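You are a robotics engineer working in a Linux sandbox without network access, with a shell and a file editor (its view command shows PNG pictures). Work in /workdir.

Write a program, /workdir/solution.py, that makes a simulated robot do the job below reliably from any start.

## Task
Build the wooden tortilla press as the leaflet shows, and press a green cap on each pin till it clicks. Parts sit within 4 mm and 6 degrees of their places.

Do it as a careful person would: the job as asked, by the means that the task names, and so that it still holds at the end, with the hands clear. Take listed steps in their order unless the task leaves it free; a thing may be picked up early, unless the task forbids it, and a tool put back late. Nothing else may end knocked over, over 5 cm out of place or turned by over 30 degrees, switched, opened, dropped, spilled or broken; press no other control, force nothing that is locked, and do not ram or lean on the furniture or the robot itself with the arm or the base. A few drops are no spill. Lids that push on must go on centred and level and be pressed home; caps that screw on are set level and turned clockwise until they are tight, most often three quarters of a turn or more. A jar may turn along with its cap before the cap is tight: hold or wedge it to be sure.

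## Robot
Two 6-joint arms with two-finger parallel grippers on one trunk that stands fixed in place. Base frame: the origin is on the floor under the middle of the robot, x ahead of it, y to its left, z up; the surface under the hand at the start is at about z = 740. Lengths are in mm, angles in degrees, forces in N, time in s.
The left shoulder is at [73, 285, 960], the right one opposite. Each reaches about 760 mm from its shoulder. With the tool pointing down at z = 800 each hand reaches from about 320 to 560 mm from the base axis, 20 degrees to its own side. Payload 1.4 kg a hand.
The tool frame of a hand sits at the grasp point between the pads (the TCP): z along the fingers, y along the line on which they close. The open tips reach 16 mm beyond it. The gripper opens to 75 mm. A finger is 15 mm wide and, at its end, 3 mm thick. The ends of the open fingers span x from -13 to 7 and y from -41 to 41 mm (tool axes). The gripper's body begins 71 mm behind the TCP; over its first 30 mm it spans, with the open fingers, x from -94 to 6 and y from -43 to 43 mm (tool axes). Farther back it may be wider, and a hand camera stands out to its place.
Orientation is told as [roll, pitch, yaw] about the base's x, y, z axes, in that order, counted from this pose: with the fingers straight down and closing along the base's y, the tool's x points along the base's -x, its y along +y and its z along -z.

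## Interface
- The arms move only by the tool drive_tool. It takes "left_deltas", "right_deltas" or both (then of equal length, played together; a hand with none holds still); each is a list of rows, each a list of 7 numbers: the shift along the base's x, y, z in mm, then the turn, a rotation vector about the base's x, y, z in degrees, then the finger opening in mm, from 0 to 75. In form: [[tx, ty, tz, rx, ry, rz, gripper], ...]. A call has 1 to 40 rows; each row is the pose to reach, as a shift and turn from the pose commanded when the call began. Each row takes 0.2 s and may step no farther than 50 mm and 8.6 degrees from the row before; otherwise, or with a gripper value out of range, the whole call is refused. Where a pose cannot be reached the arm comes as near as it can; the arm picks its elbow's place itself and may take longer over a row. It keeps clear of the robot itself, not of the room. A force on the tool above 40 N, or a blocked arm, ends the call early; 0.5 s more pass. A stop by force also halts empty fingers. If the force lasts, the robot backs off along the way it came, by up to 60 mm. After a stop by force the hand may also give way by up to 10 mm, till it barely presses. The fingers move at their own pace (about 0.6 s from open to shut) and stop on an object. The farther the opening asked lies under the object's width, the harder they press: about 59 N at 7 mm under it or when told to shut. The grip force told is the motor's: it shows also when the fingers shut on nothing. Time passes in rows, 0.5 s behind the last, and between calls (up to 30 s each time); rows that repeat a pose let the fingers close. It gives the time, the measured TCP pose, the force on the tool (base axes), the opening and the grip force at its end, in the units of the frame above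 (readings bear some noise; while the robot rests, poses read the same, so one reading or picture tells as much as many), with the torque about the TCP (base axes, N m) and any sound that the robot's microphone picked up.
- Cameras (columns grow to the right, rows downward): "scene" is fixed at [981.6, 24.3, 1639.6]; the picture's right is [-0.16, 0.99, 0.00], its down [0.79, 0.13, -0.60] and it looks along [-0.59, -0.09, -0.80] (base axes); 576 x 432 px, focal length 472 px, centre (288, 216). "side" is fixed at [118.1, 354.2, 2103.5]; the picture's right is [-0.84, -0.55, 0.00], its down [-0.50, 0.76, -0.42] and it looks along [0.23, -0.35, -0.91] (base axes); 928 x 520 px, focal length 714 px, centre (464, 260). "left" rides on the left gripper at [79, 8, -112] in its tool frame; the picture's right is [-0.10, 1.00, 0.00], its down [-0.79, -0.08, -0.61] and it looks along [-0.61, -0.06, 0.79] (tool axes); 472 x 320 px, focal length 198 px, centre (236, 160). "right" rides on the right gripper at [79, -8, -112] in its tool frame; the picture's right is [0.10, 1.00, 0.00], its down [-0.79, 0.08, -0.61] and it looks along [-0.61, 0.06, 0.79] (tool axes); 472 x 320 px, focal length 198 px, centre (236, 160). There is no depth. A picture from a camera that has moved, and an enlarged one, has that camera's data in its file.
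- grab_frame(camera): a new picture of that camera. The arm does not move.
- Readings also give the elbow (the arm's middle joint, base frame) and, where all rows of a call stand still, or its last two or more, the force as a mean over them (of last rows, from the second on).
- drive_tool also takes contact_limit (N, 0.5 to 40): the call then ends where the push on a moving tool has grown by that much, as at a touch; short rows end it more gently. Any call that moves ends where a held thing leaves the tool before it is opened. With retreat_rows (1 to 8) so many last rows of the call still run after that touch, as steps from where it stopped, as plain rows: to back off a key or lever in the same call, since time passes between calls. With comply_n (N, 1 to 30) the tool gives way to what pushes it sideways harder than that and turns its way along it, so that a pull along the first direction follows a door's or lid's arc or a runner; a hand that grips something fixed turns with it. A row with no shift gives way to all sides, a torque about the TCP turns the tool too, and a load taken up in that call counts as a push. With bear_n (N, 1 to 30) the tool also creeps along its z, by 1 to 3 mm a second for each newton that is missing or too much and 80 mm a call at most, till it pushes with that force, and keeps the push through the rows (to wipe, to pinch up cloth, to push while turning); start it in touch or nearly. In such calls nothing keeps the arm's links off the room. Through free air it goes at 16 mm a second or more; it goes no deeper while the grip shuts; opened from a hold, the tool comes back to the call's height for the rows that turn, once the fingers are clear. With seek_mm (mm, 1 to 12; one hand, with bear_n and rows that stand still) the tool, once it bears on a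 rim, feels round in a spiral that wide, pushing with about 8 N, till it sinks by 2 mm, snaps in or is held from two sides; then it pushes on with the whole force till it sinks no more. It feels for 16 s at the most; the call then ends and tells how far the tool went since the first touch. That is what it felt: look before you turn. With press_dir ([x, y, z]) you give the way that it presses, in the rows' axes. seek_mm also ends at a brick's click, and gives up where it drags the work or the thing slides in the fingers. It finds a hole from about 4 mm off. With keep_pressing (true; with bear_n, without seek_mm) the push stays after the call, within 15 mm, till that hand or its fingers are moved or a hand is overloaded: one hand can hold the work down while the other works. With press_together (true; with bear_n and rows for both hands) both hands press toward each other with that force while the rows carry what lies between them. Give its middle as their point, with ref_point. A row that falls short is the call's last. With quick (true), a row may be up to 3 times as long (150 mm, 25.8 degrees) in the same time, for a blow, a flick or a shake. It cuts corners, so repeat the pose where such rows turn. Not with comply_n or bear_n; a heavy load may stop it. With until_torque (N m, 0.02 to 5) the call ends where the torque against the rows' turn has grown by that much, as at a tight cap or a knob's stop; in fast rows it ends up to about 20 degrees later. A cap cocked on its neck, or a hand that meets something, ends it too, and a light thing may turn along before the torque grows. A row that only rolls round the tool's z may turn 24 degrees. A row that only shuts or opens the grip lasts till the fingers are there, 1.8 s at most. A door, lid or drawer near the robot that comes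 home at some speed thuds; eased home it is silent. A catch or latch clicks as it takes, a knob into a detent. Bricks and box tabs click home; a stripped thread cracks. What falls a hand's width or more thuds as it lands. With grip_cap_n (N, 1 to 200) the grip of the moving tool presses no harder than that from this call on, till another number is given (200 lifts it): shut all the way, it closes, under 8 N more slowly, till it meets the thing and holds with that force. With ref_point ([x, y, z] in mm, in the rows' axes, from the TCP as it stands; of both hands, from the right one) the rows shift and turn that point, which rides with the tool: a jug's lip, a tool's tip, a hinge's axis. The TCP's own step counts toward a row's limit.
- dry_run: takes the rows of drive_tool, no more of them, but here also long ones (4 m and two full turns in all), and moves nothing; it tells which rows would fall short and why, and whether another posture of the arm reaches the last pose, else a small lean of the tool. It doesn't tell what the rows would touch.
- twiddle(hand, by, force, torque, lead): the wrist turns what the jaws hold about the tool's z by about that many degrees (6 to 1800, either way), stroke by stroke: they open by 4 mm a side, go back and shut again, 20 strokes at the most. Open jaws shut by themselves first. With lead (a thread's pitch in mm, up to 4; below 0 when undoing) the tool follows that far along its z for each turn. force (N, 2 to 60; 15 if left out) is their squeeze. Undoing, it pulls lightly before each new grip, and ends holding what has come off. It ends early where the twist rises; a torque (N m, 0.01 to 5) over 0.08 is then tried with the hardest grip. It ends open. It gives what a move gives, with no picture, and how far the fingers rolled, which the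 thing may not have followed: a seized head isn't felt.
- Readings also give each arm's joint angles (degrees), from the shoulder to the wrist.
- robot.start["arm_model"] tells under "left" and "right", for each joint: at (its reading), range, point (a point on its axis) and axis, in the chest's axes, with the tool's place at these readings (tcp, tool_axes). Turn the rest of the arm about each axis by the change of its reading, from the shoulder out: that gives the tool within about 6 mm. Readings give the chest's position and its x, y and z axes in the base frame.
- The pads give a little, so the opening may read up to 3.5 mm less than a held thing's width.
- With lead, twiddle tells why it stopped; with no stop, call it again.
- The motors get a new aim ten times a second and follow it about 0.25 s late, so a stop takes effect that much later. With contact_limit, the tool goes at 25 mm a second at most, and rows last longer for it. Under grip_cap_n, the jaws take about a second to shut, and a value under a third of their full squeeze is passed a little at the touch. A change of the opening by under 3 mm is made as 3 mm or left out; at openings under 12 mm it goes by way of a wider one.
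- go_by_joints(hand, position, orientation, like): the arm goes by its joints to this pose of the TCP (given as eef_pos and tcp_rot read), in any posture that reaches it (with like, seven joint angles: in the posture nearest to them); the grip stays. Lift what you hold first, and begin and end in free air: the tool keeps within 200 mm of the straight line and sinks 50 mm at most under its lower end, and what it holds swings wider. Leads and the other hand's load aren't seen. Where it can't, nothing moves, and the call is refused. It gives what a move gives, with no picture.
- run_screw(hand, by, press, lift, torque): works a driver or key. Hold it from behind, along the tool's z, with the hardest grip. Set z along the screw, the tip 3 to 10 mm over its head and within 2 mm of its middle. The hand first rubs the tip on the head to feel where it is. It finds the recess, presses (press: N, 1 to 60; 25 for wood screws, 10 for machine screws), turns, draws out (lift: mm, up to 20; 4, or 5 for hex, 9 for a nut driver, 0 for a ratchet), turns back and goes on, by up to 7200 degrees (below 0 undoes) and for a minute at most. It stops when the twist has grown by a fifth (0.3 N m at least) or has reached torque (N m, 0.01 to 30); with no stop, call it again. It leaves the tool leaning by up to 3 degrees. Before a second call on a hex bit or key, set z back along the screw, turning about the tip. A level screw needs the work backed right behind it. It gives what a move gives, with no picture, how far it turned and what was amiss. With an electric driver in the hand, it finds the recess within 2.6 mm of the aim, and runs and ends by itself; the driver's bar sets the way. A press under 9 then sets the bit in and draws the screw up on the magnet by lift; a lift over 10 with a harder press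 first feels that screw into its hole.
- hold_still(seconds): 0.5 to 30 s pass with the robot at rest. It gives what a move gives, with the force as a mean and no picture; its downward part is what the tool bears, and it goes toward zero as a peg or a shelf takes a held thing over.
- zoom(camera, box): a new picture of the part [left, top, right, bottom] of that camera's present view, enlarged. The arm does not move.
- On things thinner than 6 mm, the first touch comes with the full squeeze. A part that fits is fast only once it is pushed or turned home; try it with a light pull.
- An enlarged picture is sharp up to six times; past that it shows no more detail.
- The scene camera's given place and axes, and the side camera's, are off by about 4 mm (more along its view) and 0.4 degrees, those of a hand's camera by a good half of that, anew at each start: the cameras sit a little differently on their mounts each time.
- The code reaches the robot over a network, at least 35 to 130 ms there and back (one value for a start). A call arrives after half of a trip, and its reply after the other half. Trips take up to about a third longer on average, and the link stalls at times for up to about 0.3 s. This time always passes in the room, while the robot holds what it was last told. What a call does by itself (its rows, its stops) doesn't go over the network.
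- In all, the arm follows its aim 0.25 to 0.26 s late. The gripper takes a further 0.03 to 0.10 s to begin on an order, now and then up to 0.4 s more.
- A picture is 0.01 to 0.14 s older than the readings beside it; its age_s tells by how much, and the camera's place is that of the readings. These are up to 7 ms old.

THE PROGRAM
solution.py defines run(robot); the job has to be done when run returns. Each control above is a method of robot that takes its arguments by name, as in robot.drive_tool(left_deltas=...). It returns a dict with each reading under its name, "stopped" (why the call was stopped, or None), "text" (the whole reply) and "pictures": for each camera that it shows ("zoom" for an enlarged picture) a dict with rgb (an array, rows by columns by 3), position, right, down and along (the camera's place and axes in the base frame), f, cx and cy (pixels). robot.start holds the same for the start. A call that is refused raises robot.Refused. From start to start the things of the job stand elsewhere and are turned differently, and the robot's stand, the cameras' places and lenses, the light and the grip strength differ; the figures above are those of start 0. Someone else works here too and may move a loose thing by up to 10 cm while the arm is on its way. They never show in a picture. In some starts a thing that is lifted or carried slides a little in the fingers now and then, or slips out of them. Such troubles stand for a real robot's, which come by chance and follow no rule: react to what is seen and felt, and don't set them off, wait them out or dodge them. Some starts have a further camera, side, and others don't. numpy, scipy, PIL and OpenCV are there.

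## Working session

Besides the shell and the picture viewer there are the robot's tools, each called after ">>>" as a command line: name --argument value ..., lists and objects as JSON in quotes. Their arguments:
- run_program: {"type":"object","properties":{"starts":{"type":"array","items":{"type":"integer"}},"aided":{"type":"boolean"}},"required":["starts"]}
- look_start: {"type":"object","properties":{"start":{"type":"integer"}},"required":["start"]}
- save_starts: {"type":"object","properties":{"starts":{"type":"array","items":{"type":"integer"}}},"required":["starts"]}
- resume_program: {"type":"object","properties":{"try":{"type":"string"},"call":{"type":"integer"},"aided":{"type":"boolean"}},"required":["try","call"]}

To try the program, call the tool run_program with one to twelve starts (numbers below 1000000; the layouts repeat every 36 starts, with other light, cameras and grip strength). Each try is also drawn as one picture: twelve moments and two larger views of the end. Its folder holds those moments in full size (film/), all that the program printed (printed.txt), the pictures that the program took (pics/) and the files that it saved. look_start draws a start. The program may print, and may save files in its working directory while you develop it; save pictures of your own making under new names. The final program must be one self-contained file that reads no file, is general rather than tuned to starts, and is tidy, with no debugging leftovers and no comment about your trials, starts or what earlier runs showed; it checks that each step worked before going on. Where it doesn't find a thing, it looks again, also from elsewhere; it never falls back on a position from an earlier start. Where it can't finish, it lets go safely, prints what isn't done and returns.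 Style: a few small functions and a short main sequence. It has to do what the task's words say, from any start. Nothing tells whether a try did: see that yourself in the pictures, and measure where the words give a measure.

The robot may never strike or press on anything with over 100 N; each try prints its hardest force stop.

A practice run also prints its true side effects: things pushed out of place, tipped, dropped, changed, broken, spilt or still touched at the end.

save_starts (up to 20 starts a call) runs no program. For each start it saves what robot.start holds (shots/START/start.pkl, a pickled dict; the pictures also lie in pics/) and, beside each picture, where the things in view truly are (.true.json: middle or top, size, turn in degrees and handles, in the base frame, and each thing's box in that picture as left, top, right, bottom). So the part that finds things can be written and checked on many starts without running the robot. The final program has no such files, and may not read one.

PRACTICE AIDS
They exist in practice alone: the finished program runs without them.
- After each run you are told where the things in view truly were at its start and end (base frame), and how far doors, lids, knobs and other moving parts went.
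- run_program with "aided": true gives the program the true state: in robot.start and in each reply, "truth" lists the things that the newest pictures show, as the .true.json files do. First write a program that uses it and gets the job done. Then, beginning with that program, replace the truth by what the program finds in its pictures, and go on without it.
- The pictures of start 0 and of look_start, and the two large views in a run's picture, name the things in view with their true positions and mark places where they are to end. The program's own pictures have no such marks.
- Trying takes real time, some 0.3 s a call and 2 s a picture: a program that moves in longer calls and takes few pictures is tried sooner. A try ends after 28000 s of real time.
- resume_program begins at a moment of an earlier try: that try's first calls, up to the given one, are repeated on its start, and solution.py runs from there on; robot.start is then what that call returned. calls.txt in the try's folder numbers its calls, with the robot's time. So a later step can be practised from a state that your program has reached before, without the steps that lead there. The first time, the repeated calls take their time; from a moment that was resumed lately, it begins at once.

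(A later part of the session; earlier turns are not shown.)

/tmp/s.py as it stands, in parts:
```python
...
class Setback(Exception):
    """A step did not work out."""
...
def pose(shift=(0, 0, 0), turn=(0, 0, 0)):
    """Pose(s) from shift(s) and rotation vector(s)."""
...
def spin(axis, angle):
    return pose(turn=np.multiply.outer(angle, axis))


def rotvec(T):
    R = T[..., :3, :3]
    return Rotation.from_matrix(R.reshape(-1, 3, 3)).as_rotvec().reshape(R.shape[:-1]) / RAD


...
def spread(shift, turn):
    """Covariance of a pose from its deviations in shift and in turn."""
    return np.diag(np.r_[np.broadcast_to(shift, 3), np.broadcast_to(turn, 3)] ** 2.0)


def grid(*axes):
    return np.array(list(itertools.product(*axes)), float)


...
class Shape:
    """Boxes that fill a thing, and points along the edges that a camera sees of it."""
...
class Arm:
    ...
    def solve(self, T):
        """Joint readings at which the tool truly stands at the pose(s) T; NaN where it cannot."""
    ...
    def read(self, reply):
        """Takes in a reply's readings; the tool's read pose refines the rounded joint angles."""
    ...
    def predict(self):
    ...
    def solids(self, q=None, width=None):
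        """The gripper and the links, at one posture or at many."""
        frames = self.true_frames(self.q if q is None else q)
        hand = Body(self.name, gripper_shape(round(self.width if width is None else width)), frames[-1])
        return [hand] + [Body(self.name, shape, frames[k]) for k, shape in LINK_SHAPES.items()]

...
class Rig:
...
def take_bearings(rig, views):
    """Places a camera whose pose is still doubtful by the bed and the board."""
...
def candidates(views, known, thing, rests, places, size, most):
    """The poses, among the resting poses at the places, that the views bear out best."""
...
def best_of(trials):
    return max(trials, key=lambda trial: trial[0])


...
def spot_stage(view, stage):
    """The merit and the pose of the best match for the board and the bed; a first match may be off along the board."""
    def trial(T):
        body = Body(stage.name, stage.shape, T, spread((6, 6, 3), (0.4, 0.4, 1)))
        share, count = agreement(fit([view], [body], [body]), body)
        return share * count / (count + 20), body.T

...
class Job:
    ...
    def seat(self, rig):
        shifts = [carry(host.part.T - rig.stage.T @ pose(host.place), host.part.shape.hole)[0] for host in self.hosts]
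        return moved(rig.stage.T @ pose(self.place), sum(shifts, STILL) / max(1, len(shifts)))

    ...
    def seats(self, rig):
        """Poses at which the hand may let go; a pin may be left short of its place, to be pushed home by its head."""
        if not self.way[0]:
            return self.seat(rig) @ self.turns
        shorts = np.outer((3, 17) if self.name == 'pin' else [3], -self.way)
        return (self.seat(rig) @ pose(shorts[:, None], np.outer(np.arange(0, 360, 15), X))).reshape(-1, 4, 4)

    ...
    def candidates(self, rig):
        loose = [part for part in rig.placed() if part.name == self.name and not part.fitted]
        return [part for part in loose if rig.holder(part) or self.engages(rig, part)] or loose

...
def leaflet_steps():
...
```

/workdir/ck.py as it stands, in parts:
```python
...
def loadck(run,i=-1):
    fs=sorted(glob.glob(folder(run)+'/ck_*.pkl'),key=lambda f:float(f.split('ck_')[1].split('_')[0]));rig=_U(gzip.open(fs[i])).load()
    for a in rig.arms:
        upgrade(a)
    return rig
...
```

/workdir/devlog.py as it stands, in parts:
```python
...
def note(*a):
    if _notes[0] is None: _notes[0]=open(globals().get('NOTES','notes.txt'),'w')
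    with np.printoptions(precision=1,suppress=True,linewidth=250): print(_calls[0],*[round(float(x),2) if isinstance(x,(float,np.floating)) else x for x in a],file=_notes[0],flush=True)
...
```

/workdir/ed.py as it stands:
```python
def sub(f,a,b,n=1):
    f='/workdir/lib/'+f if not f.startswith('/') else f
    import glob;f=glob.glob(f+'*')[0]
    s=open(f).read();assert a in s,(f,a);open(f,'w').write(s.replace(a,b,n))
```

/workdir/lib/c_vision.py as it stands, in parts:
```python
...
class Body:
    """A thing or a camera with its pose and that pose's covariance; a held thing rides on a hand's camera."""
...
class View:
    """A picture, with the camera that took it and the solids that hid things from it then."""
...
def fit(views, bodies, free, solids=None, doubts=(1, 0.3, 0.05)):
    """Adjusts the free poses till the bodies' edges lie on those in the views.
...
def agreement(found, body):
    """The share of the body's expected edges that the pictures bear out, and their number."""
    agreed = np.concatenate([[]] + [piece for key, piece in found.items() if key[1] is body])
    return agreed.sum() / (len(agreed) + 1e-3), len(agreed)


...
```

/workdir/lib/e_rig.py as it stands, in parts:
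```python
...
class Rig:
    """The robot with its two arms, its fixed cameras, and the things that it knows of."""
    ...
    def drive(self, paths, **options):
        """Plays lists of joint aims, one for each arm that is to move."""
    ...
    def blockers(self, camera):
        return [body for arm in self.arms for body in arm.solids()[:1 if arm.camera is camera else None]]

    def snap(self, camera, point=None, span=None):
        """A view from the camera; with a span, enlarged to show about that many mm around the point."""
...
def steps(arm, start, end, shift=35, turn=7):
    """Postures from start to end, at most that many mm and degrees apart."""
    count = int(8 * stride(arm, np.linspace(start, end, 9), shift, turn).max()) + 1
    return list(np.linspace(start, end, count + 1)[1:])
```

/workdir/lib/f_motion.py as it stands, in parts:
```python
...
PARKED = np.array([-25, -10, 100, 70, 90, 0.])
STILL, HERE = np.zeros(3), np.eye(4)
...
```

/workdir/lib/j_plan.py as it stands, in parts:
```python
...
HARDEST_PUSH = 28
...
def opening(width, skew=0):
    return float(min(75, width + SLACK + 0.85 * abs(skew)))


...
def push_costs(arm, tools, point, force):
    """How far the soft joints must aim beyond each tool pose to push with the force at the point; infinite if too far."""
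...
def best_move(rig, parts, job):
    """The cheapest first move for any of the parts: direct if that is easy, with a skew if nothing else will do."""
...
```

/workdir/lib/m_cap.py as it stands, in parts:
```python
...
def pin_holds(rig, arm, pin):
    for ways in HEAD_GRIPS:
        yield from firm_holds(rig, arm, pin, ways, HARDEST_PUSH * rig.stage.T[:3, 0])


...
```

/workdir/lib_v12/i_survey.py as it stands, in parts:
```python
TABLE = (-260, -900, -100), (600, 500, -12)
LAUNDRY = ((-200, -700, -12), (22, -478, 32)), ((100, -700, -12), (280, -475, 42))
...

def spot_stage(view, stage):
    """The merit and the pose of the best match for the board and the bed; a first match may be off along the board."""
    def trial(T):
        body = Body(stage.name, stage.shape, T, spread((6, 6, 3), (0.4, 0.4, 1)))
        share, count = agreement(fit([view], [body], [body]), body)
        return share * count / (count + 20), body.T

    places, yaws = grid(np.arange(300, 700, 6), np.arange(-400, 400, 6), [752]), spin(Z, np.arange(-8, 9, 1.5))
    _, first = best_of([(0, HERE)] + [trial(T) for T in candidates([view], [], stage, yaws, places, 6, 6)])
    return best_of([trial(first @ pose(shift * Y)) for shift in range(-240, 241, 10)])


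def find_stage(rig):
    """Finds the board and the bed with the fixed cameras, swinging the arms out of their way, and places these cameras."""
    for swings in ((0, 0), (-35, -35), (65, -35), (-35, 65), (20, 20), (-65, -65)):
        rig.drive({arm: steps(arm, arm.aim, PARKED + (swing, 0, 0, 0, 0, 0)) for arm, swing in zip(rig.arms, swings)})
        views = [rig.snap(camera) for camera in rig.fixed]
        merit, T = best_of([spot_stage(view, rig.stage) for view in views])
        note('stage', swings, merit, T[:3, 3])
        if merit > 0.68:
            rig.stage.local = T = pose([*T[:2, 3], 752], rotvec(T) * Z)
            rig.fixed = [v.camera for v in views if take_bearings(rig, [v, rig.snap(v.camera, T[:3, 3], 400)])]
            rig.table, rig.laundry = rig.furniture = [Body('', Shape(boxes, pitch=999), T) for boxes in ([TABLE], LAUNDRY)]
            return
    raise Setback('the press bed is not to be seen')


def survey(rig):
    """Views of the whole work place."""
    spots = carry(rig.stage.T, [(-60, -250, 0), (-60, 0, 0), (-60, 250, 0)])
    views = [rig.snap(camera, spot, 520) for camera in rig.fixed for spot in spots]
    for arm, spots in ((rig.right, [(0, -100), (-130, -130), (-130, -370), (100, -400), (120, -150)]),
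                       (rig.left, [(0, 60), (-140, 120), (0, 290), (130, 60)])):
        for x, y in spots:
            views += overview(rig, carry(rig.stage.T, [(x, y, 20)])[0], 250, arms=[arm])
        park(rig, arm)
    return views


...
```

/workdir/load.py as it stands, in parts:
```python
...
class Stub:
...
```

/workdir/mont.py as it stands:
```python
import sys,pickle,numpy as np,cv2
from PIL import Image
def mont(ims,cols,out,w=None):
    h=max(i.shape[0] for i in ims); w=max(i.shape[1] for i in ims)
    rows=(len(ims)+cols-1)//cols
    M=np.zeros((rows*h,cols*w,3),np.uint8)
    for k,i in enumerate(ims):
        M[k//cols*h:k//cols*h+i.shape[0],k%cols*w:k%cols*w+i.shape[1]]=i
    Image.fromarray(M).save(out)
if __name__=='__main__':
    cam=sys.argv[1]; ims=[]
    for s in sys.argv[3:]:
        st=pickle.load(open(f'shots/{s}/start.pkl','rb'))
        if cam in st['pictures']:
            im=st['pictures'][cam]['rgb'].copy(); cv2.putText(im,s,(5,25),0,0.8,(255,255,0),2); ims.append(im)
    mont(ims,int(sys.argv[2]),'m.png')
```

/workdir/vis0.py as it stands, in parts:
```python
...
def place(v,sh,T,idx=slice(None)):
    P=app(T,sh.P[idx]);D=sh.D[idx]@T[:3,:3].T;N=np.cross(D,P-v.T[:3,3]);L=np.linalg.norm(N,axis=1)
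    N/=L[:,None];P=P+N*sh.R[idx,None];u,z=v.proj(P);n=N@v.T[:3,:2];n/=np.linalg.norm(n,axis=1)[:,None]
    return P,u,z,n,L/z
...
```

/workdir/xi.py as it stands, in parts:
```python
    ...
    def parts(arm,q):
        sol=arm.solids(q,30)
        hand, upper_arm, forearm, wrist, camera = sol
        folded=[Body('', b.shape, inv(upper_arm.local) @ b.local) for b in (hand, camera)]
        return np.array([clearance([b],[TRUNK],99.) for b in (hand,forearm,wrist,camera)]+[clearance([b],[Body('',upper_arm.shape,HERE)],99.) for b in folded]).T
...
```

```bash
cd /workdir && ls shots | wc -l && ls shots | tr '\n' ' ' && cat t96.py && cat ck.py && cat load.py
```

```text
44
0 1 10 108005 10802 1085 11 12 13 14 144010 15 16 17 180011 2 216012 252013 288014 3 324015 36 3600 360006 36003 37 39 396016 4 41 432017 468018 5 504019 6 7 720007 72004 7201 73 8 9 900008 999009 exec(open('t92.py').read().split("if __name__")[0])
T,F=pose((1,2,3),(10,20,30)),pose((50,-20,7),(40,-5,3));u=np.array([.01,.02,-.01,.03,-.02,.01])
print(leverage(T,F)@u*100,gap(T,nudge(F,u)@inv(F)@T)*100)
runs=[d.split('/')[1] for d in sorted(glob.glob('runs/0[3-5]*/log.pkl'))]
for run in runs[int(sys.argv[1])::2]:
    try: R=Replay(run)
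    except Exception as e: continue
    if R.start['time']>.3 or len(R.L)<3: continue
    n=int(run.split('start')[1])
    rig=Rig(R);rig.take(R.L[0][2]);out=[]
    for name,k,r in R.L[1:3]:
        if name!='grab_frame': continue
        R.i=R.L.index((name,k,r)) if False else 1+len(out);cam=[c for c in rig.fixed if c.name==k['camera']][0]
        m,T=spot_stage(rig.snap(cam),rig.stage);out.append(f"{cam.name} {m:.2f} {np.round((T[:3,3]-bed(n))[:2])}")
    print(run,*out,flush=True)
exec(open('load.py').read())
import gzip
_G=globals()
def upgrade(a):
    if len(a.errors)==39: return
    fr=a.frames(np.array([0,20,90,70,90,0]),a.stand);J=a.jacobian(fr,pose(fr[-1][:3,3]))[:3];A=np.eye(39);A[36:,:6]=-J;A[24:27,:6]=J;A[24:27,36:]=-np.eye(3)
    a.errors=A@np.r_[a.errors[:36],0,0,0];a.cov=A@block_diag(a.cov[:36,:36],np.diag(DOUBTS[36:]**2))@A.T;a.predict()
class _U(pickle.Unpickler):
    def persistent_load(s,n): return _G.get(n)
def loadck(run,i=-1):
    fs=sorted(glob.glob(folder(run)+'/ck_*.pkl'),key=lambda f:float(f.split('ck_')[1].split('_')[0]));rig=_U(gzip.open(fs[i])).load()
    for a in rig.arms:
        upgrade(a)
    return rig
def commanded(rig,arm,k):
    D=np.array(k[arm.name+'_deltas']);C=arm.ideal_tool(arm.aim);return pose(C[:3,3]+D[:,:3])@pose(turn=D[:,3:6])@pose(turn=rotvec(C))
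import sys,pickle,glob,json,time,os
for f in sorted(glob.glob('lib/[a-y]*.py'),key=lambda f:f.replace('b2_','c2_').replace('c_','c1_')): exec(compile(open(f).read(),f,'exec'))
from mont import mont
from logtools import *
np.set_printoptions(precision=2,suppress=True,linewidth=200)
def things(n):
    T={}
    for f in glob.glob(f'shots/{n%36}/pics/*.true.json'):
        for t in json.load(open(f))['things']: T[(t['name'],tuple(t.get('centre',t.get('top',[]))))]=t
    return list(T.values())
def draw(v,bodies,sc=1,solids=None):
    im=cv2.resize(v.rgb,None,fx=sc,fy=sc,interpolation=cv2.INTER_CUBIC)
    for b in bodies:
        k=visible_edges(v,b,solids or bodies);u=(outline(v,b,k)[1]*sc).astype(int);[cv2.circle(im,(int(a),int(b)),1,(0,255,255),-1) for a,b in u]
    return im
class Stub:
    def __init__(s,n): s.start=pickle.load(open(f'shots/{n}/start.pkl','rb'))
def cached(run):
    rig,views=pickle.load(open(f'cache/{run}.pkl','rb'))
    for v in views: v.image=cv2.GaussianBlur(v.rgb.astype(np.float32),(0,0),.7)
    n=int(run.split('start')[1]);th=things(n);bed=np.array([t['centre'] for t in th if t['name']=='press bed'][0])-(0,0,14)
    for t in th: t['p']=carry(rig.stage.T,[np.array(t.get('centre',(0,0,0)))-bed])[0]
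    return rig,views,th
RUNS=sorted(os.path.basename(f)[:-4] for f in glob.glob('cache/0*.pkl'))
def note(*a): print(*[round(float(x),2) if isinstance(x,(float,np.floating)) else x for x in a])
```

View /workdir/runs/057_start208/film.png

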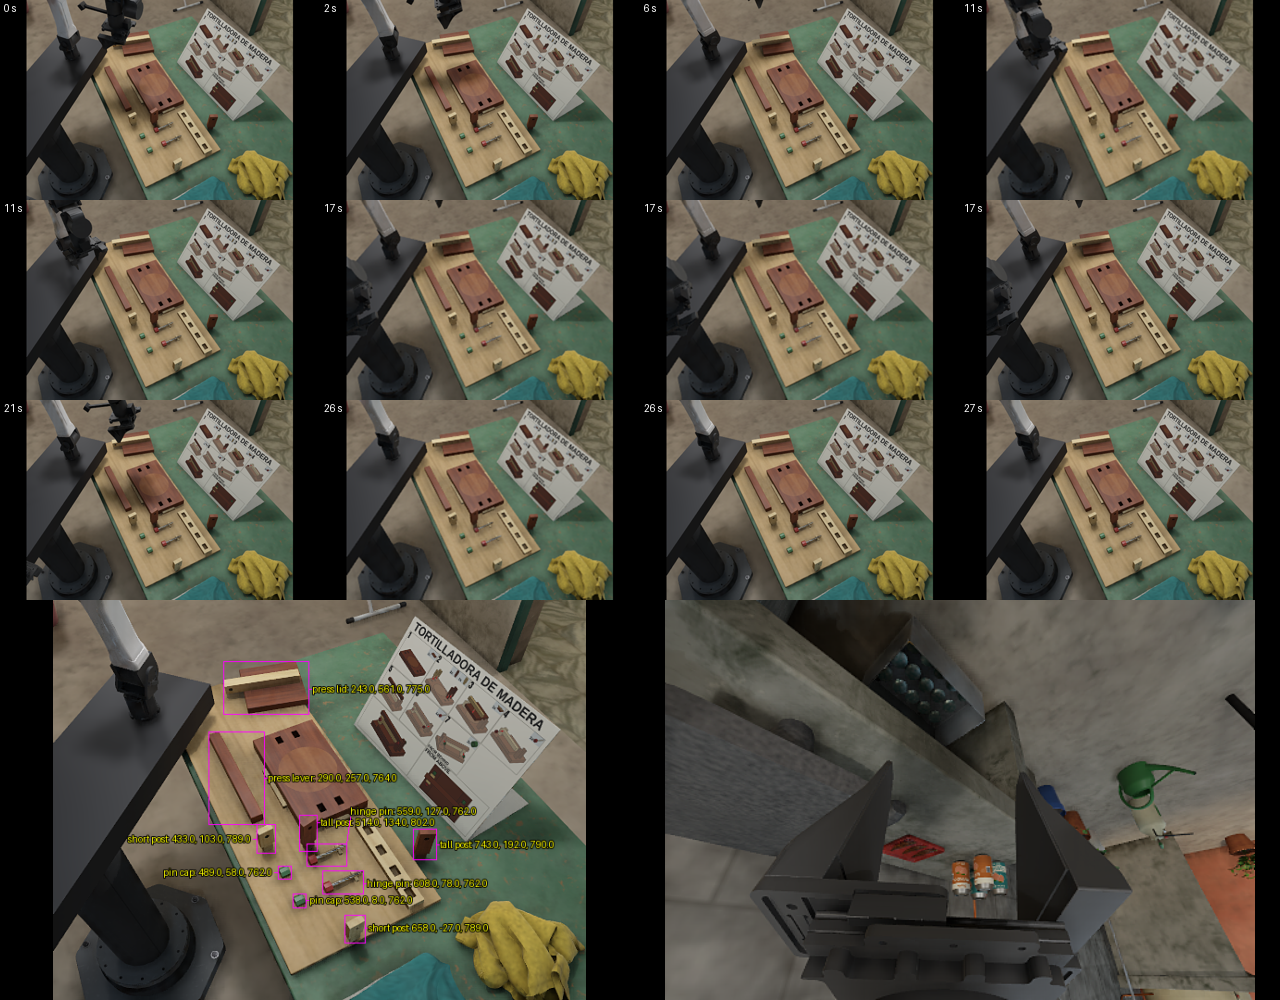

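View /workdir/runs/057_start206/film.png

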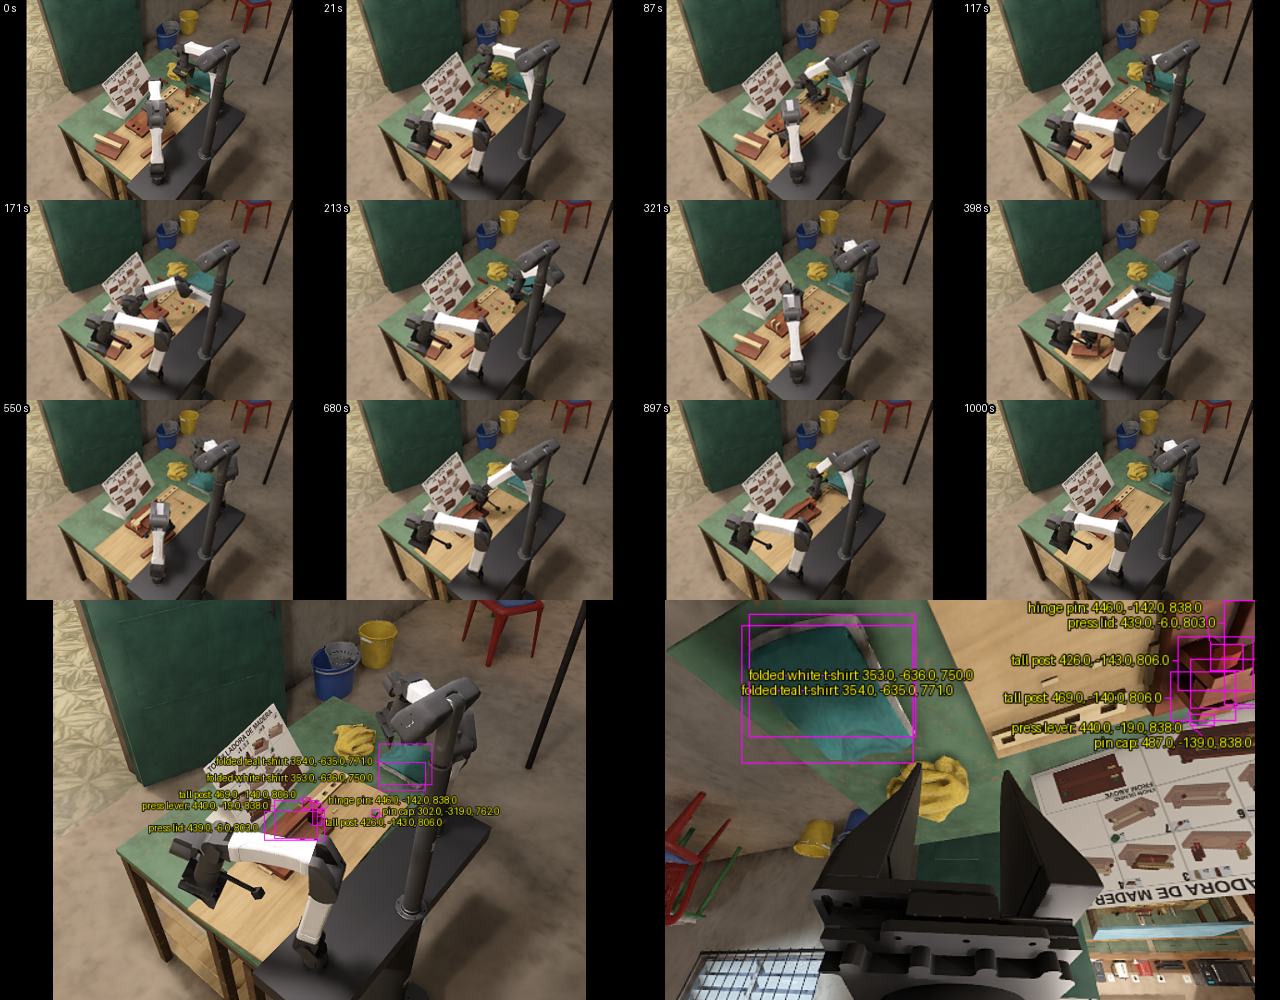

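>>> save_starts --starts '[28,64,100,26,33]'

```text
shots/28: start.pkl, pics/000_scene.true.json, pics/000_right.true.json, pics/000_left.true.json, pics/000_side.true.json
shots/64: start.pkl, pics/000_scene.true.json, pics/000_right.true.json, pics/000_left.true.json, pics/000_side.true.json
shots/100: start.pkl, pics/000_scene.true.json, pics/000_right.true.json, pics/000_left.true.json, pics/000_side.true.json
shots/26: start.pkl, pics/000_scene.true.json, pics/000_right.true.json, pics/000_left.true.json, pics/000_side.true.json
shots/33: start.pkl, pics/000_scene.true.json, pics/000_right.true.json, pics/000_left.true.json, pics/000_side.true.json
```

```bash
cd /workdir && cat mkworld.py | head -40; cat t92.py | head -20; python3 - <<'E'
import json,glob
for n in (26,28,33):
    for f in sorted(glob.glob(f'shots/{n}/pics/*.true.json')):
        d=json.load(open(f))
        for t in d['things']:
            if t['name'] in('leaflet','press bed'): print(n,f[-18:],{k:v for k,v in t.items() if k!='box'})
E
ls runs/057_start206 | head; nproc; free -g | head -2
```

```text
exec(open('load.py').read())
def note(*a): pass
def fresh(): return [make_leaflet(),make_lid(),make_lever(),make_pin(),make_pin(),make_cap(),make_cap()]+[make_post(*a) for a in [('tall',99.8,DARK)]*2+[('short',74.6,LIGHT)]*2]
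for run in sys.argv[1:] or RUNS:
    rig,views,th=cached(run);S=rig.stage.T;rig.parts=fresh();out=[];t0=time.time()
    for p in rig.parts:
        best,merit,lead=find(rig,p,views,*((carry(S,[(260,0,0)])[0],(100,250)) if p.name=='leaflet' else (carry(S,[(0,-50,0)])[0],(240,480))))
        if merit<.6: out.append(f'MISSING {p.name} {merit:.2f}');continue
        p.local=best.local
        c=carry(p.T,[p.shape.middle])[0];m=[x['p']-c for x in th if {'pin':'hinge'}.get(p.name,p.name) in x['name']]
        out.append(f"{p.name[:3]} {min(map(norm,m),default=0):.0f}/{merit:.2f}"+('?'*int(lead<.06)))
    print(run,*out,round(time.time()-t0),flush=True);pickle.dump((S,[p.local for p in rig.parts]),open(f'cache/w{run}.pkl','wb'))
exec(open('load.py').read())
import re
def allstarts():
    S={}
    for d in glob.glob('shots/*/start.pkl'): S[int(d.split('/')[1])]=d
    for d in sorted(glob.glob('runs/*/log.pkl')):
        n=int(re.search(r'start(\d+)',d).group(1))
        if n in S: continue
        try: s=pickle.load(open(d,'rb'))
        except Exception: continue
        if isinstance(s,dict) and s.get('time',1)<.3 and s.get('pictures') and 'scene' in s['pictures']: S[n]=d
    return S
class St:
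    def __init__(s,d):
        s.start=pickle.load(open(d,'rb'))
        if 'log' in d:
            for k,p in s.start['pictures'].items(): p['rgb']=cv2.imread(d.replace('log.pkl',f'pics/000_{k}.png'))[...,::-1].copy()
BEDS={}
for f in glob.glob('shots/*/pics/*.true.json'):
    for t in json.load(open(f))['things']:
26 000_left.true.json {'name': 'press bed', 'centre': [442.0, -45.0, 766.0], 'size': [280.0, 160.0, 28.0], 'yaw': -90.0, 'tilt': 0, 'foot_top_z': [752.0, 780.0]}
26 00_right.true.json {'name': 'press bed', 'centre': [442.0, -45.0, 766.0], 'size': [280.0, 160.0, 28.0], 'yaw': -90.0, 'tilt': 0, 'foot_top_z': [752.0, 780.0]}
26 00_scene.true.json {'name': 'press bed', 'centre': [442.0, -45.0, 766.0], 'size': [280.0, 160.0, 28.0], 'yaw': -90.0, 'tilt': 0, 'foot_top_z': [752.0, 780.0]}
26 000_side.true.json {'name': 'press bed', 'centre': [442.0, -45.0, 766.0], 'size': [280.0, 160.0, 28.0], 'yaw': -90.0, 'tilt': 0, 'foot_top_z': [752.0, 780.0]}
28 000_left.true.json {'name': 'press bed', 'centre': [450.0, 316.0, 766.0], 'size': [280.0, 160.0, 28.0], 'yaw': -45.0, 'tilt': 0, 'foot_top_z': [752.0, 780.0]}
28 00_right.true.json {'name': 'press bed', 'centre': [450.0, 316.0, 766.0], 'size': [280.0, 160.0, 28.0], 'yaw': -45.0, 'tilt': 0, 'foot_top_z': [752.0, 780.0]}
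28 00_scene.true.json {'name': 'press bed', 'centre': [450.0, 316.0, 766.0], 'size': [280.0, 160.0, 28.0], 'yaw': -45.0, 'tilt': 0, 'foot_top_z': [752.0, 780.0]}
28 000_side.true.json {'name': 'press bed', 'centre': [450.0, 316.0, 766.0], 'size': [280.0, 160.0, 28.0], 'yaw': -45.0, 'tilt': 0, 'foot_top_z': [752.0, 780.0]}
33 000_left.true.json {'name': 'press bed', 'centre': [542.0, 205.0, 766.0], 'size': [280.0, 160.0, 28.0], 'yaw': -90.0, 'tilt': 0, 'foot_top_z': [752.0, 780.0]}
33 00_right.true.json {'name': 'press bed', 'centre': [542.0, 205.0, 766.0], 'size': [280.0, 160.0, 28.0], 'yaw': -90.0, 'tilt': 0, 'foot_top_z': [752.0, 780.0]}
33 00_scene.true.json {'name': 'press bed', 'centre': [542.0, 205.0, 766.0], 'size': [280.0, 160.0, 28.0], 'yaw': -90.0, 'tilt': 0, 'foot_top_z': [752.0, 780.0]}
33 000_side.true.json {'name': 'press bed', 'centre': [542.0, 205.0, 766.0], 'size': [280.0, 160.0, 28.0], 'yaw': -90.0, 'tilt': 0, 'foot_top_z': [752.0, 780.0]}
calls.txt
film
film.png
pics
printed.txt
solution.py
2
               total        used        free      shared  buff/cache   available
Mem:               3           0           3           0           0           3
```

```bash
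cd /workdir && cp -r lib lib_v13 && python3 - <<'E'
from ed import sub
sub('i_', """    places, yaws = grid(np.arange(300, 700, 6), np.arange(-400, 400, 6), [752]), spin(Z, np.arange(-8, 9, 1.5))
    _, first = best_of([(0, HERE)] + [trial(T) for T in candidates([view], [], stage, yaws, places, 6, 6)])
""", """    places, yaws = grid(np.arange(240, 700, 6), np.arange(-480, 480, 6), [752]), spin(Z, np.arange(-90, 91, 1.5))
    _, first = best_of([(0, HERE)] + [trial(T) for T in candidates([view], [], stage, yaws, places, 6, 12)])
""")
sub('h_', """    places = middle * (1, 1, 0) + grid(*(np.arange(-r, r, size) for r in reach), [0])
""", """    places = size * grid(*[np.arange(-(norm(reach) // size), norm(reach) / size)] * 2, [0])
    places = middle + places[(np.abs(places @ rig.stage.T[:3, :2]) <= reach).all(1)]
""")
sub('h_', '''    """The likeliest pose of the part within reach of the middle, its merit, and its lead over the part turned round."""
''', '''    """The likeliest pose of the part near the middle, its merit, and its lead over the part turned round.

    The search reaches that far across and along the board.
    """
''')
E
cat > t98.py <<'E'
exec(open('t92.py').read().split("if __name__")[0])
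import resource
def truth(n):
    for f in glob.glob(f'shots/{n}/pics/*.true.json'):
        for t in json.load(open(f))['things']:
            if t['name']=='press bed': return np.array(t['centre']),t['yaw']+90
ns=sorted(int(d.split('/')[1]) for d in glob.glob('shots/*/start.pkl'))
ns=[28,64,100,26]+[n for n in ns if n not in(28,64,100,26)]
for n in ns[int(sys.argv[1])::2]:
    R=Stub(n);rig=Rig(R);out=[];t0=time.time()
    for cam in rig.fixed:
        m,T=spot_stage(View(R.start['pictures'][cam.name],cam,rig.blockers(cam)),rig.stage);c,y=truth(n)
        out.append(f"{cam.name} {m:.2f} {norm((T[:3,3]-c)[:2]):.0f} {rotvec(T)[2]-y:.0f}")
    print(n,*out,round(time.time()-t0),resource.getrusage(0).ru_maxrss//1000,flush=True)
E
(OMP_NUM_THREADS=1 timeout 500 python3 t98.py 0 > /tmp/a0 2>&1 &  OMP_NUM_THREADS=1 timeout 500 python3 t98.py 1 > /tmp/a1 2>&1; wait); paste /tmp/a0 /tmp/a1
```

```text
Traceback (most recent call last):	Traceback (most recent call last):
  File "/workdir/t98.py", line 10, in <module>	  File "/workdir/t98.py", line 10, in <module>
    R=Stub(n);rig=Rig(R);out=[];t0=time.time()	    R=Stub(n);rig=Rig(R);out=[];t0=time.time()
  File "lib/e_rig.py", line 14, in __init__	  File "lib/e_rig.py", line 14, in __init__
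    self.troubles = Setback, robot.Refused, ValueError	    self.troubles = Setback, robot.Refused, ValueError
AttributeError: 'Stub' object has no attribute 'Refused'	AttributeError: 'Stub' object has no attribute 'Refused'
```

```bash
cd /workdir && sed -i 's/^class Stub:/class Stub:\n    Refused=KeyError/' load.py && grep -n "Refused" logtools.py rp.py t74.py; (OMP_NUM_THREADS=1 timeout 500 python3 t98.py 0 > /tmp/a0 2>&1 &  OMP_NUM_THREADS=1 timeout 500 python3 t98.py 1 > /tmp/a1 2>&1; wait); paste /tmp/a0 /tmp/a1
```

```text
logtools.py:23:    class Refused(Exception): pass
logtools.py:30:            if isinstance(r,str): raise s.Refused(r)
28 scene 0.81 7 -0 side 0.79 4 0 3 247	64 scene 0.77 9 -0 side 0.76 7 0 3 247
100 scene 0.81 8 -0 side 0.76 6 0 2 254	26 scene 0.81 1 0 side 0.77 5 0 2 250
0 scene 0.81 10 -0 side 0.77 4 -0 2 254	1 scene 0.84 6 0 side 0.34 314 -64 3 251
2 scene 0.79 19 -0 side 0.81 7 0 3 254	3 scene 0.80 13 0 side 0.82 1 0 4 251
4 scene 0.82 5 0 side 0.83 6 -0 3 255	5 scene 0.82 8 0 side 0.85 5 0 4 251
6 scene 0.71 7 0 side 0.76 3 -0 3 255	7 scene 0.81 9 0 side 0.84 7 0 3 251
8 scene 0.82 3 -0 side 0.81 4 -0 3 255	9 scene 0.76 8 1 side 0.83 5 -0 3 251
10 scene 0.81 9 0 side 0.82 5 0 3 255	11 scene 0.82 13 0 side 0.78 5 -0 2 255
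12 scene 0.81 9 -0 side 0.39 200 -72 2 255	13 scene 0.77 3 -0 side 0.56 21 2 2 255
14 scene 0.39 281 90 side 0.81 4 -0 2 255	15 scene 0.80 8 -0 side 0.81 4 -0 2 255
16 scene 0.83 8 -0 side 0.34 306 82 3 255	17 scene 0.82 4 -0 side 0.77 5 -0 2 255
33 scene 0.81 10 0 side 0.78 7 -0 2 255	36 scene 0.81 3 0 side 0.77 5 0 3 255
37 scene 0.77 7 0 side 0.78 10 -0 3 255	39 scene 0.65 2 -3 side 0.83 3 -0 3 255
41 scene 0.84 10 1 side 0.81 3 0 3 255	73 scene 0.77 7 0 side 0.80 4 -0 3 256
1085 scene 0.81 9 -0 side 0.82 3 -0 3 258	3600 scene 0.79 2 -0 side 0.77 4 0 3 256
7201 scene 0.83 1 -0 side 0.78 11 -0 3 258	10802 scene 0.83 7 0 side 0.81 3 -0 3 256
36003 scene 0.81 9 -0 side 0.80 3 -0 3 258	72004 scene 0.82 5 0 side 0.80 5 0 3 256
108005 scene 0.83 8 0 side 0.84 4 0 3 258	144010 scene 0.82 6 -0 side 0.81 5 -0 3 256
180011 scene 0.82 5 0 side 0.82 1 0 3 258	216012 scene 0.83 7 0 side 0.35 350 90 3 256
252013 scene 0.79 3 -0 side 0.81 6 0 3 258	288014 scene 0.82 7 -0 side 0.83 4 0 3 256
324015 scene 0.85 8 0 side 0.81 4 -0 3 258	360006 scene 0.80 2 0 side 0.32 268 -83 3 256
396016 scene 0.79 5 -0 side 0.81 5 -0 3 258	432017 scene 0.79 7 0 side 0.80 3 -0 3 256
468018 scene 0.84 15 0 side 0.84 5 -0 3 258	504019 scene 0.84 7 0 side 0.81 9 0 3 256
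720007 scene 0.81 5 0 side 0.82 6 0 3 258	900008 scene 0.77 5 -0 side 0.79 5 0 3 256
999009 scene 0.80 8 -0 side 0.83 6 -0 3 258	
```

```bash
cd /workdir && cat > t99.py <<'E'
exec(open('t98.py').read().split("ns=sorted")[0])
src=open('lib/i_survey.py').read().split('def spot_stage')[1].split('def find_stage')[0]
for lab,s in (('narrow',src.replace('np.arange(-90, 91, 1.5)','np.arange(-8, 9, 1.5)')),('60',src.replace('np.arange(-90, 91, 1.5)','np.arange(-60, 61, 1.5)')),('60/24',src.replace('np.arange(-90, 91, 1.5)','np.arange(-60, 61, 1.5)').replace('6, 12)','6, 24)'))):
  exec('def spot_stage'+s);out=[]
  for n,nm in ((14,'scene'),(39,'scene'),(1,'side'),(12,'side'),(13,'side'),(16,'side'),(216012,'side'),(360006,'side')):
    R=Stub(n);rig=Rig(R);cam=[c for c in rig.fixed if c.name==nm][0]
    m,T=spot_stage(View(R.start['pictures'][cam.name],cam,rig.blockers(cam)),rig.stage);c,y=truth(n)
    out.append(f"{n} {m:.2f} {norm((T[:3,3]-c)[:2]):.0f} |")
  print(lab,*out,flush=True)
E
python3 t99.py
```

```text
narrow 14 0.80 6 | 39 0.77 9 | 1 0.80 8 | 12 0.79 5 | 13 0.82 7 | 16 0.81 2 | 216012 0.77 5 | 360006 0.34 242 |
60 14 0.34 151 | 39 0.65 2 | 1 0.32 353 | 12 0.30 205 | 13 0.74 8 | 16 0.81 2 | 216012 0.27 213 | 360006 0.36 12 |
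60/24 14 0.80 6 | 39 0.77 11 | 1 0.80 7 | 12 0.30 205 | 13 0.74 8 | 16 0.81 2 | 216012 0.27 213 | 360006 0.42 208 |
```

```bash
cd /workdir && python3 - <<'E'
from ed import sub
s=open('lib/i_survey.py').read()
a=s.index('def spot_stage');b=s.index('def survey')
s=s[:a]+'''def spot_stage(view, stage, heading):
    """The merit and the pose of the best match for a board with about that heading; a first match may be off along it."""
    def trial(T):
        body = Body(stage.name, stage.shape, T, spread((6, 6, 3), (0.4, 0.4, 1)))
        share, count = agreement(fit([view], [body], [body]), body)
        return share * count / (count + 20), body.T

    places = grid(np.arange(276, 700, 6), np.arange(-450, 450, 6), [752])
    guesses = candidates([view], [], stage, spin(Z, heading + np.arange(-8, 9, 1.5)), places, 6, 6)
    _, first = best_of([(0, HERE)] + [trial(T) for T in guesses])
    return best_of([trial(first @ pose(shift * Y)) for shift in range(-240, 241, 10)])


def find_stage(rig):
    """Finds the board and the bed with the fixed cameras, swinging the arms out of their way, and places these cameras."""
    for swings in ((0, 0), (-35, -35), (65, -35), (-35, 65), (20, 20), (-65, -65)):
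        rig.drive({arm: steps(arm, arm.aim, PARKED + (swing, 0, 0, 0, 0, 0)) for arm, swing in zip(rig.arms, swings)})
        views = [rig.snap(camera) for camera in rig.fixed]
        for heading in sorted(range(-90, 91, 15), key=abs):
            merit, T = best_of([spot_stage(view, rig.stage, heading) for view in views])
            note('stage', swings, heading, merit, T[:3, 3])
            if merit > 0.68:
                rig.stage.local = T = pose([*T[:2, 3], 752], rotvec(T) * Z)
                rig.fixed = [v.camera for v in views if take_bearings(rig, [v, rig.snap(v.camera, T[:3, 3], 400)])]
                rig.table, rig.laundry = rig.furniture = [Body('', Shape(boxes, pitch=999), T) for boxes in ([TABLE], LAUNDRY)]
                return
    raise Setback('the press bed is not to be seen')


'''+s[b:]
open('lib/i_survey.py','w').write(s)
E
cat > t98.py <<'E'
exec(open('t92.py').read().split("if __name__")[0])
def truth(n):
    for f in glob.glob(f'shots/{n}/pics/*.true.json'):
        for t in json.load(open(f))['things']:
            if t['name']=='press bed': return np.array(t['centre']),t['yaw']+90
ns=[28,64,100,26,360006,14,39,1,12,13,216012,33]
for n in ns[int(sys.argv[1])::2]:
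    R=Stub(n);rig=Rig(R);t0=time.time();c,y=truth(n)
    for cam in rig.fixed:
        out=[];v=View(R.start['pictures'][cam.name],cam,rig.blockers(cam))
        for h in sorted(range(-90,91,15),key=abs):
            m,T=spot_stage(v,rig.stage,h);out.append(f'{m:.2f}')
            if m>.68: out.append(f"-> {norm((T[:3,3]-c)[:2]):.0f} {rotvec(T)[2]-y:.1f}");break
        print(n,cam.name,*out,round(time.time()-t0),flush=True)
E
(OMP_NUM_THREADS=1 timeout 500 python3 t98.py 0 > /tmp/a0 2>&1 &  OMP_NUM_THREADS=1 timeout 500 python3 t98.py 1 > /tmp/a1 2>&1; wait); cat /tmp/a0 /tmp/a1
python3 - <<'E'
exec(open('/workdir/ck.py').read())
for r in ('052_start182','052_start184','052_start190','052_start191','052_start193','052_start196','052_start198','052_start200','052_start202'):
    rig=loadck(r,3);L=[p for p in rig.parts if p.name=='leaflet'][0];print(r,rig.stage.T[:2,3],(inv(rig.stage.T)@L.T)[:3,3],rotvec(inv(rig.stage.T)@L.T@spin(Y,60)))
E
grep -h "leaflet middle" -r runs/*/printed.txt | head -2
```

```text
28 scene 0.29 0.30 0.29 0.30 0.63 0.37 0.81 -> 7 -0.2 8
28 side 0.33 0.23 0.29 0.30 0.37 0.36 0.79 -> 4 0.0 17
100 scene 0.28 0.29 0.29 0.33 0.66 0.35 0.81 -> 9 -0.3 8
100 side 0.29 0.29 0.30 0.31 0.34 0.32 0.76 -> 6 0.3 14
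360006 scene 0.80 -> 2 0.2 1
360006 side 0.35 0.35 0.32 0.29 0.32 0.25 0.30 0.30 0.32 0.30 0.36 0.36 0.40 17
39 scene 0.63 0.45 0.59 0.41 0.46 0.38 0.47 0.40 0.42 0.41 0.46 0.52 0.46 10
39 side 0.83 -> 3 -0.2 11
12 scene 0.81 -> 9 -0.2 1
12 side 0.80 -> 5 0.1 2
216012 scene 0.83 -> 7 0.0 1
216012 side 0.77 -> 5 -0.2 2
64 scene 0.25 0.28 0.30 0.28 0.77 -> 9 -0.1 6
64 side 0.26 0.25 0.22 0.26 0.39 0.26 0.76 -> 7 0.0 15
26 scene 0.81 -> 1 0.0 1
26 side 0.77 -> 5 0.1 2
14 scene 0.80 -> 6 0.1 1
14 side 0.80 -> 4 -0.1 2
1 scene 0.84 -> 6 0.3 1
1 side 0.80 -> 7 0.3 2
13 scene 0.77 -> 3 -0.2 1
13 side 0.82 -> 7 -0.2 2
33 scene 0.81 -> 8 0.1 1
33 side 0.78 -> 7 -0.2 2
052_start182 [486.96 -41.19] [240.55 -88.24 123.58] [-0.04  0.38 -5.2 ]
052_start184 [492.27 153.95] [260.12 111.23 124.05] [-0.03 -0.03 -6.6 ]
052_start190 [441.68  -0.71] [215.8   86.04 123.2 ] [ 90.7   -0.35 155.13]
052_start191 [545.4  -93.34] [273.54 -99.37 123.87] [-0.13  0.23  7.9 ]
052_start193 [493.22 163.18] [226.39 -88.38 123.98] [ 0.07  0.31 -1.61]
052_start196 [488.38  57.6 ] [222.13 104.61 123.82] [153.5    7.22 -88.4 ]
052_start198 [437.6  310.05] [270.81 -72.79 123.65] [  0.08  -0.23 -14.7 ]
052_start200 [543.65 -46.41] [284.27  -4.71 123.72] [-0.06 -0.24  7.9 ]
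052_start202 [540.41   7.61] [268.74 -36.74 123.39] [-0.    0.19  7.1 ]
```

```bash
cd /workdir && python3 - <<'E'
from ed import sub
sub('i_', """    return best_of([trial(first @ pose(shift * Y)) for shift in range(-240, 241, 10)])
""", """    _, second = best_of([trial(first @ pose(shift * Y)) for shift in range(-240, 241, 10)])
    return best_of([trial(second @ spin(Z, turn)) for turn in range(-4, 5, 2)])
""")
sub('i_', """the best match for a board with about that heading; a first match may be off along it.""", """the best match for a board with about that heading; a first match may be off a bit.""")
sub('j_', """        side = int(job.place[1] < 0)
        costs[is_seat, side] += push_costs(rig.arms[side], tools[is_seat], seats[0, :3, 3], HARDEST_PUSH * job.way)
""", """        side, force = 1 - rig.arms.index(job.backer), HARDEST_PUSH * rig.stage.T[:3, :3] @ job.way
        costs[is_seat, side] += push_costs(rig.arms[side], tools[is_seat], seats[0, :3, 3], force)
""")
sub('k_', """    helpers: tuple = ()  # the other arm's solids, at each of the postures in which it can help
""", """    backer: Arm = None  # for a cap, the arm that backs its pin
    helpers: tuple = ()  # that arm's solids, at each of the postures in which it can do so
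""")
E
cat > t100.py <<'E'
exec(open('ck.py').read())
def note(*a): pass
def world(x,y,yaw,leaf,done=8):
    rig=Rig(Stub(0));S=pose((x,y,752),yaw*Z);rig.stage.local=S
    rig.table,rig.laundry=rig.furniture=[Body('',Shape(b,pitch=999),S) for b in([TABLE],LAUNDRY)]
    for a in rig.arms: a.q=a.aim=PARKED.copy();a.predict()
    jobs=leaflet_steps();rig.parts[0].local=S@pose((*leaf[:2],123.7),leaf[2]*Z)@spin(Y,-60)
    for j in jobs[:done]:
        p=next(p for p in rig.parts if p.name==j.name and p.local is None);p.local=j.seat(rig);p.fitted=True;j.part=p
    for p,yy in zip([p for p in rig.parts if p.name=='cap' and p.local is None],(-280,-210)): p.local=S@pose((-156,yy,9.5))
    return rig,jobs
if __name__=='__main__':
  for x,y,yaw,leaf in eval(sys.argv[1]):
    for done in (8,9):
        rig,jobs=world(x,y,yaw,leaf,done);job=jobs[done];pin=job.hosts[0].part;out=[]
        for job.backer in (rig.arms[::-1] if job.place[1]>0 else rig.arms):
            t0=time.time();holds=list(pin_holds(rig,job.backer,pin));job.helpers=();m0=best_move(rig,job.candidates(rig),job);m=None
            if holds:
                job.helpers=job.backer.solids(job.backer.solve(pin.T@holds),opening(20));m=best_move(rig,job.candidates(rig),job)
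            out.append(f"back {job.backer.name} holds {len(holds)} cost {m0 and round(m0.cost,1)} {m and round(m.cost,1)} t{time.time()-t0:.0f} |")
        print(x,y,yaw,'cap',done-7,*out,flush=True)
E
(OMP_NUM_THREADS=1 timeout 550 python3 t100.py "[(442,-45,0,(263,-97,11)),(542,205,0,(260,0,0)),(442,5,0,(260,0,0))]" > /tmp/a0 2>&1 &  OMP_NUM_THREADS=1 timeout 550 python3 t100.py "[(450,316,45,(260,0,0)),(442,305,0,(270,-73,-15)),(492,-45,0,(240,-88,-5))]" > /tmp/a1 2>&1; wait); cat /tmp/a0 /tmp/a1
```

```text
442 -45 0 cap 1 back left holds 131 cost 6.7 6.7 t4 | back right holds 160 cost 12.2 12.2 t8 |
442 -45 0 cap 2 back right holds 105 cost 11.1 11.1 t5 | back left holds 129 cost 7.8 7.8 t4 |
542 205 0 cap 1 back left holds 224 cost 7.8 7.8 t4 | back right holds 209 cost 7.5 7.5 t5 |
542 205 0 cap 2 back right holds 0 cost 12.8 None t2 | back left holds 171 cost None None t7 |
442 5 0 cap 1 back left holds 146 cost 6.6 6.6 t4 | back right holds 166 cost 11.7 11.7 t7 |
442 5 0 cap 2 back right holds 88 cost 11.0 11.0 t5 | back left holds 120 cost 18.7 18.7 t7 |
450 316 45 cap 1 back left holds 249 cost None None t11 | back right holds 248 cost 7.9 7.9 t4 |
450 316 45 cap 2 back right holds 6 cost 11.3 11.3 t4 | back left holds 69 cost None None t7 |
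442 305 0 cap 1 back left holds 158 cost 7.9 7.9 t4 | back right holds 139 cost 11.5 11.5 t11 |
442 305 0 cap 2 back right holds 0 cost 12.2 None t2 | back left holds 147 cost None None t7 |
492 -45 0 cap 1 back left holds 129 cost 6.7 6.7 t4 | back right holds 207 cost None None t43 |
492 -45 0 cap 2 back right holds 110 cost 11.3 11.3 t5 | back left holds 145 cost 15.8 15.8 t6 |
```

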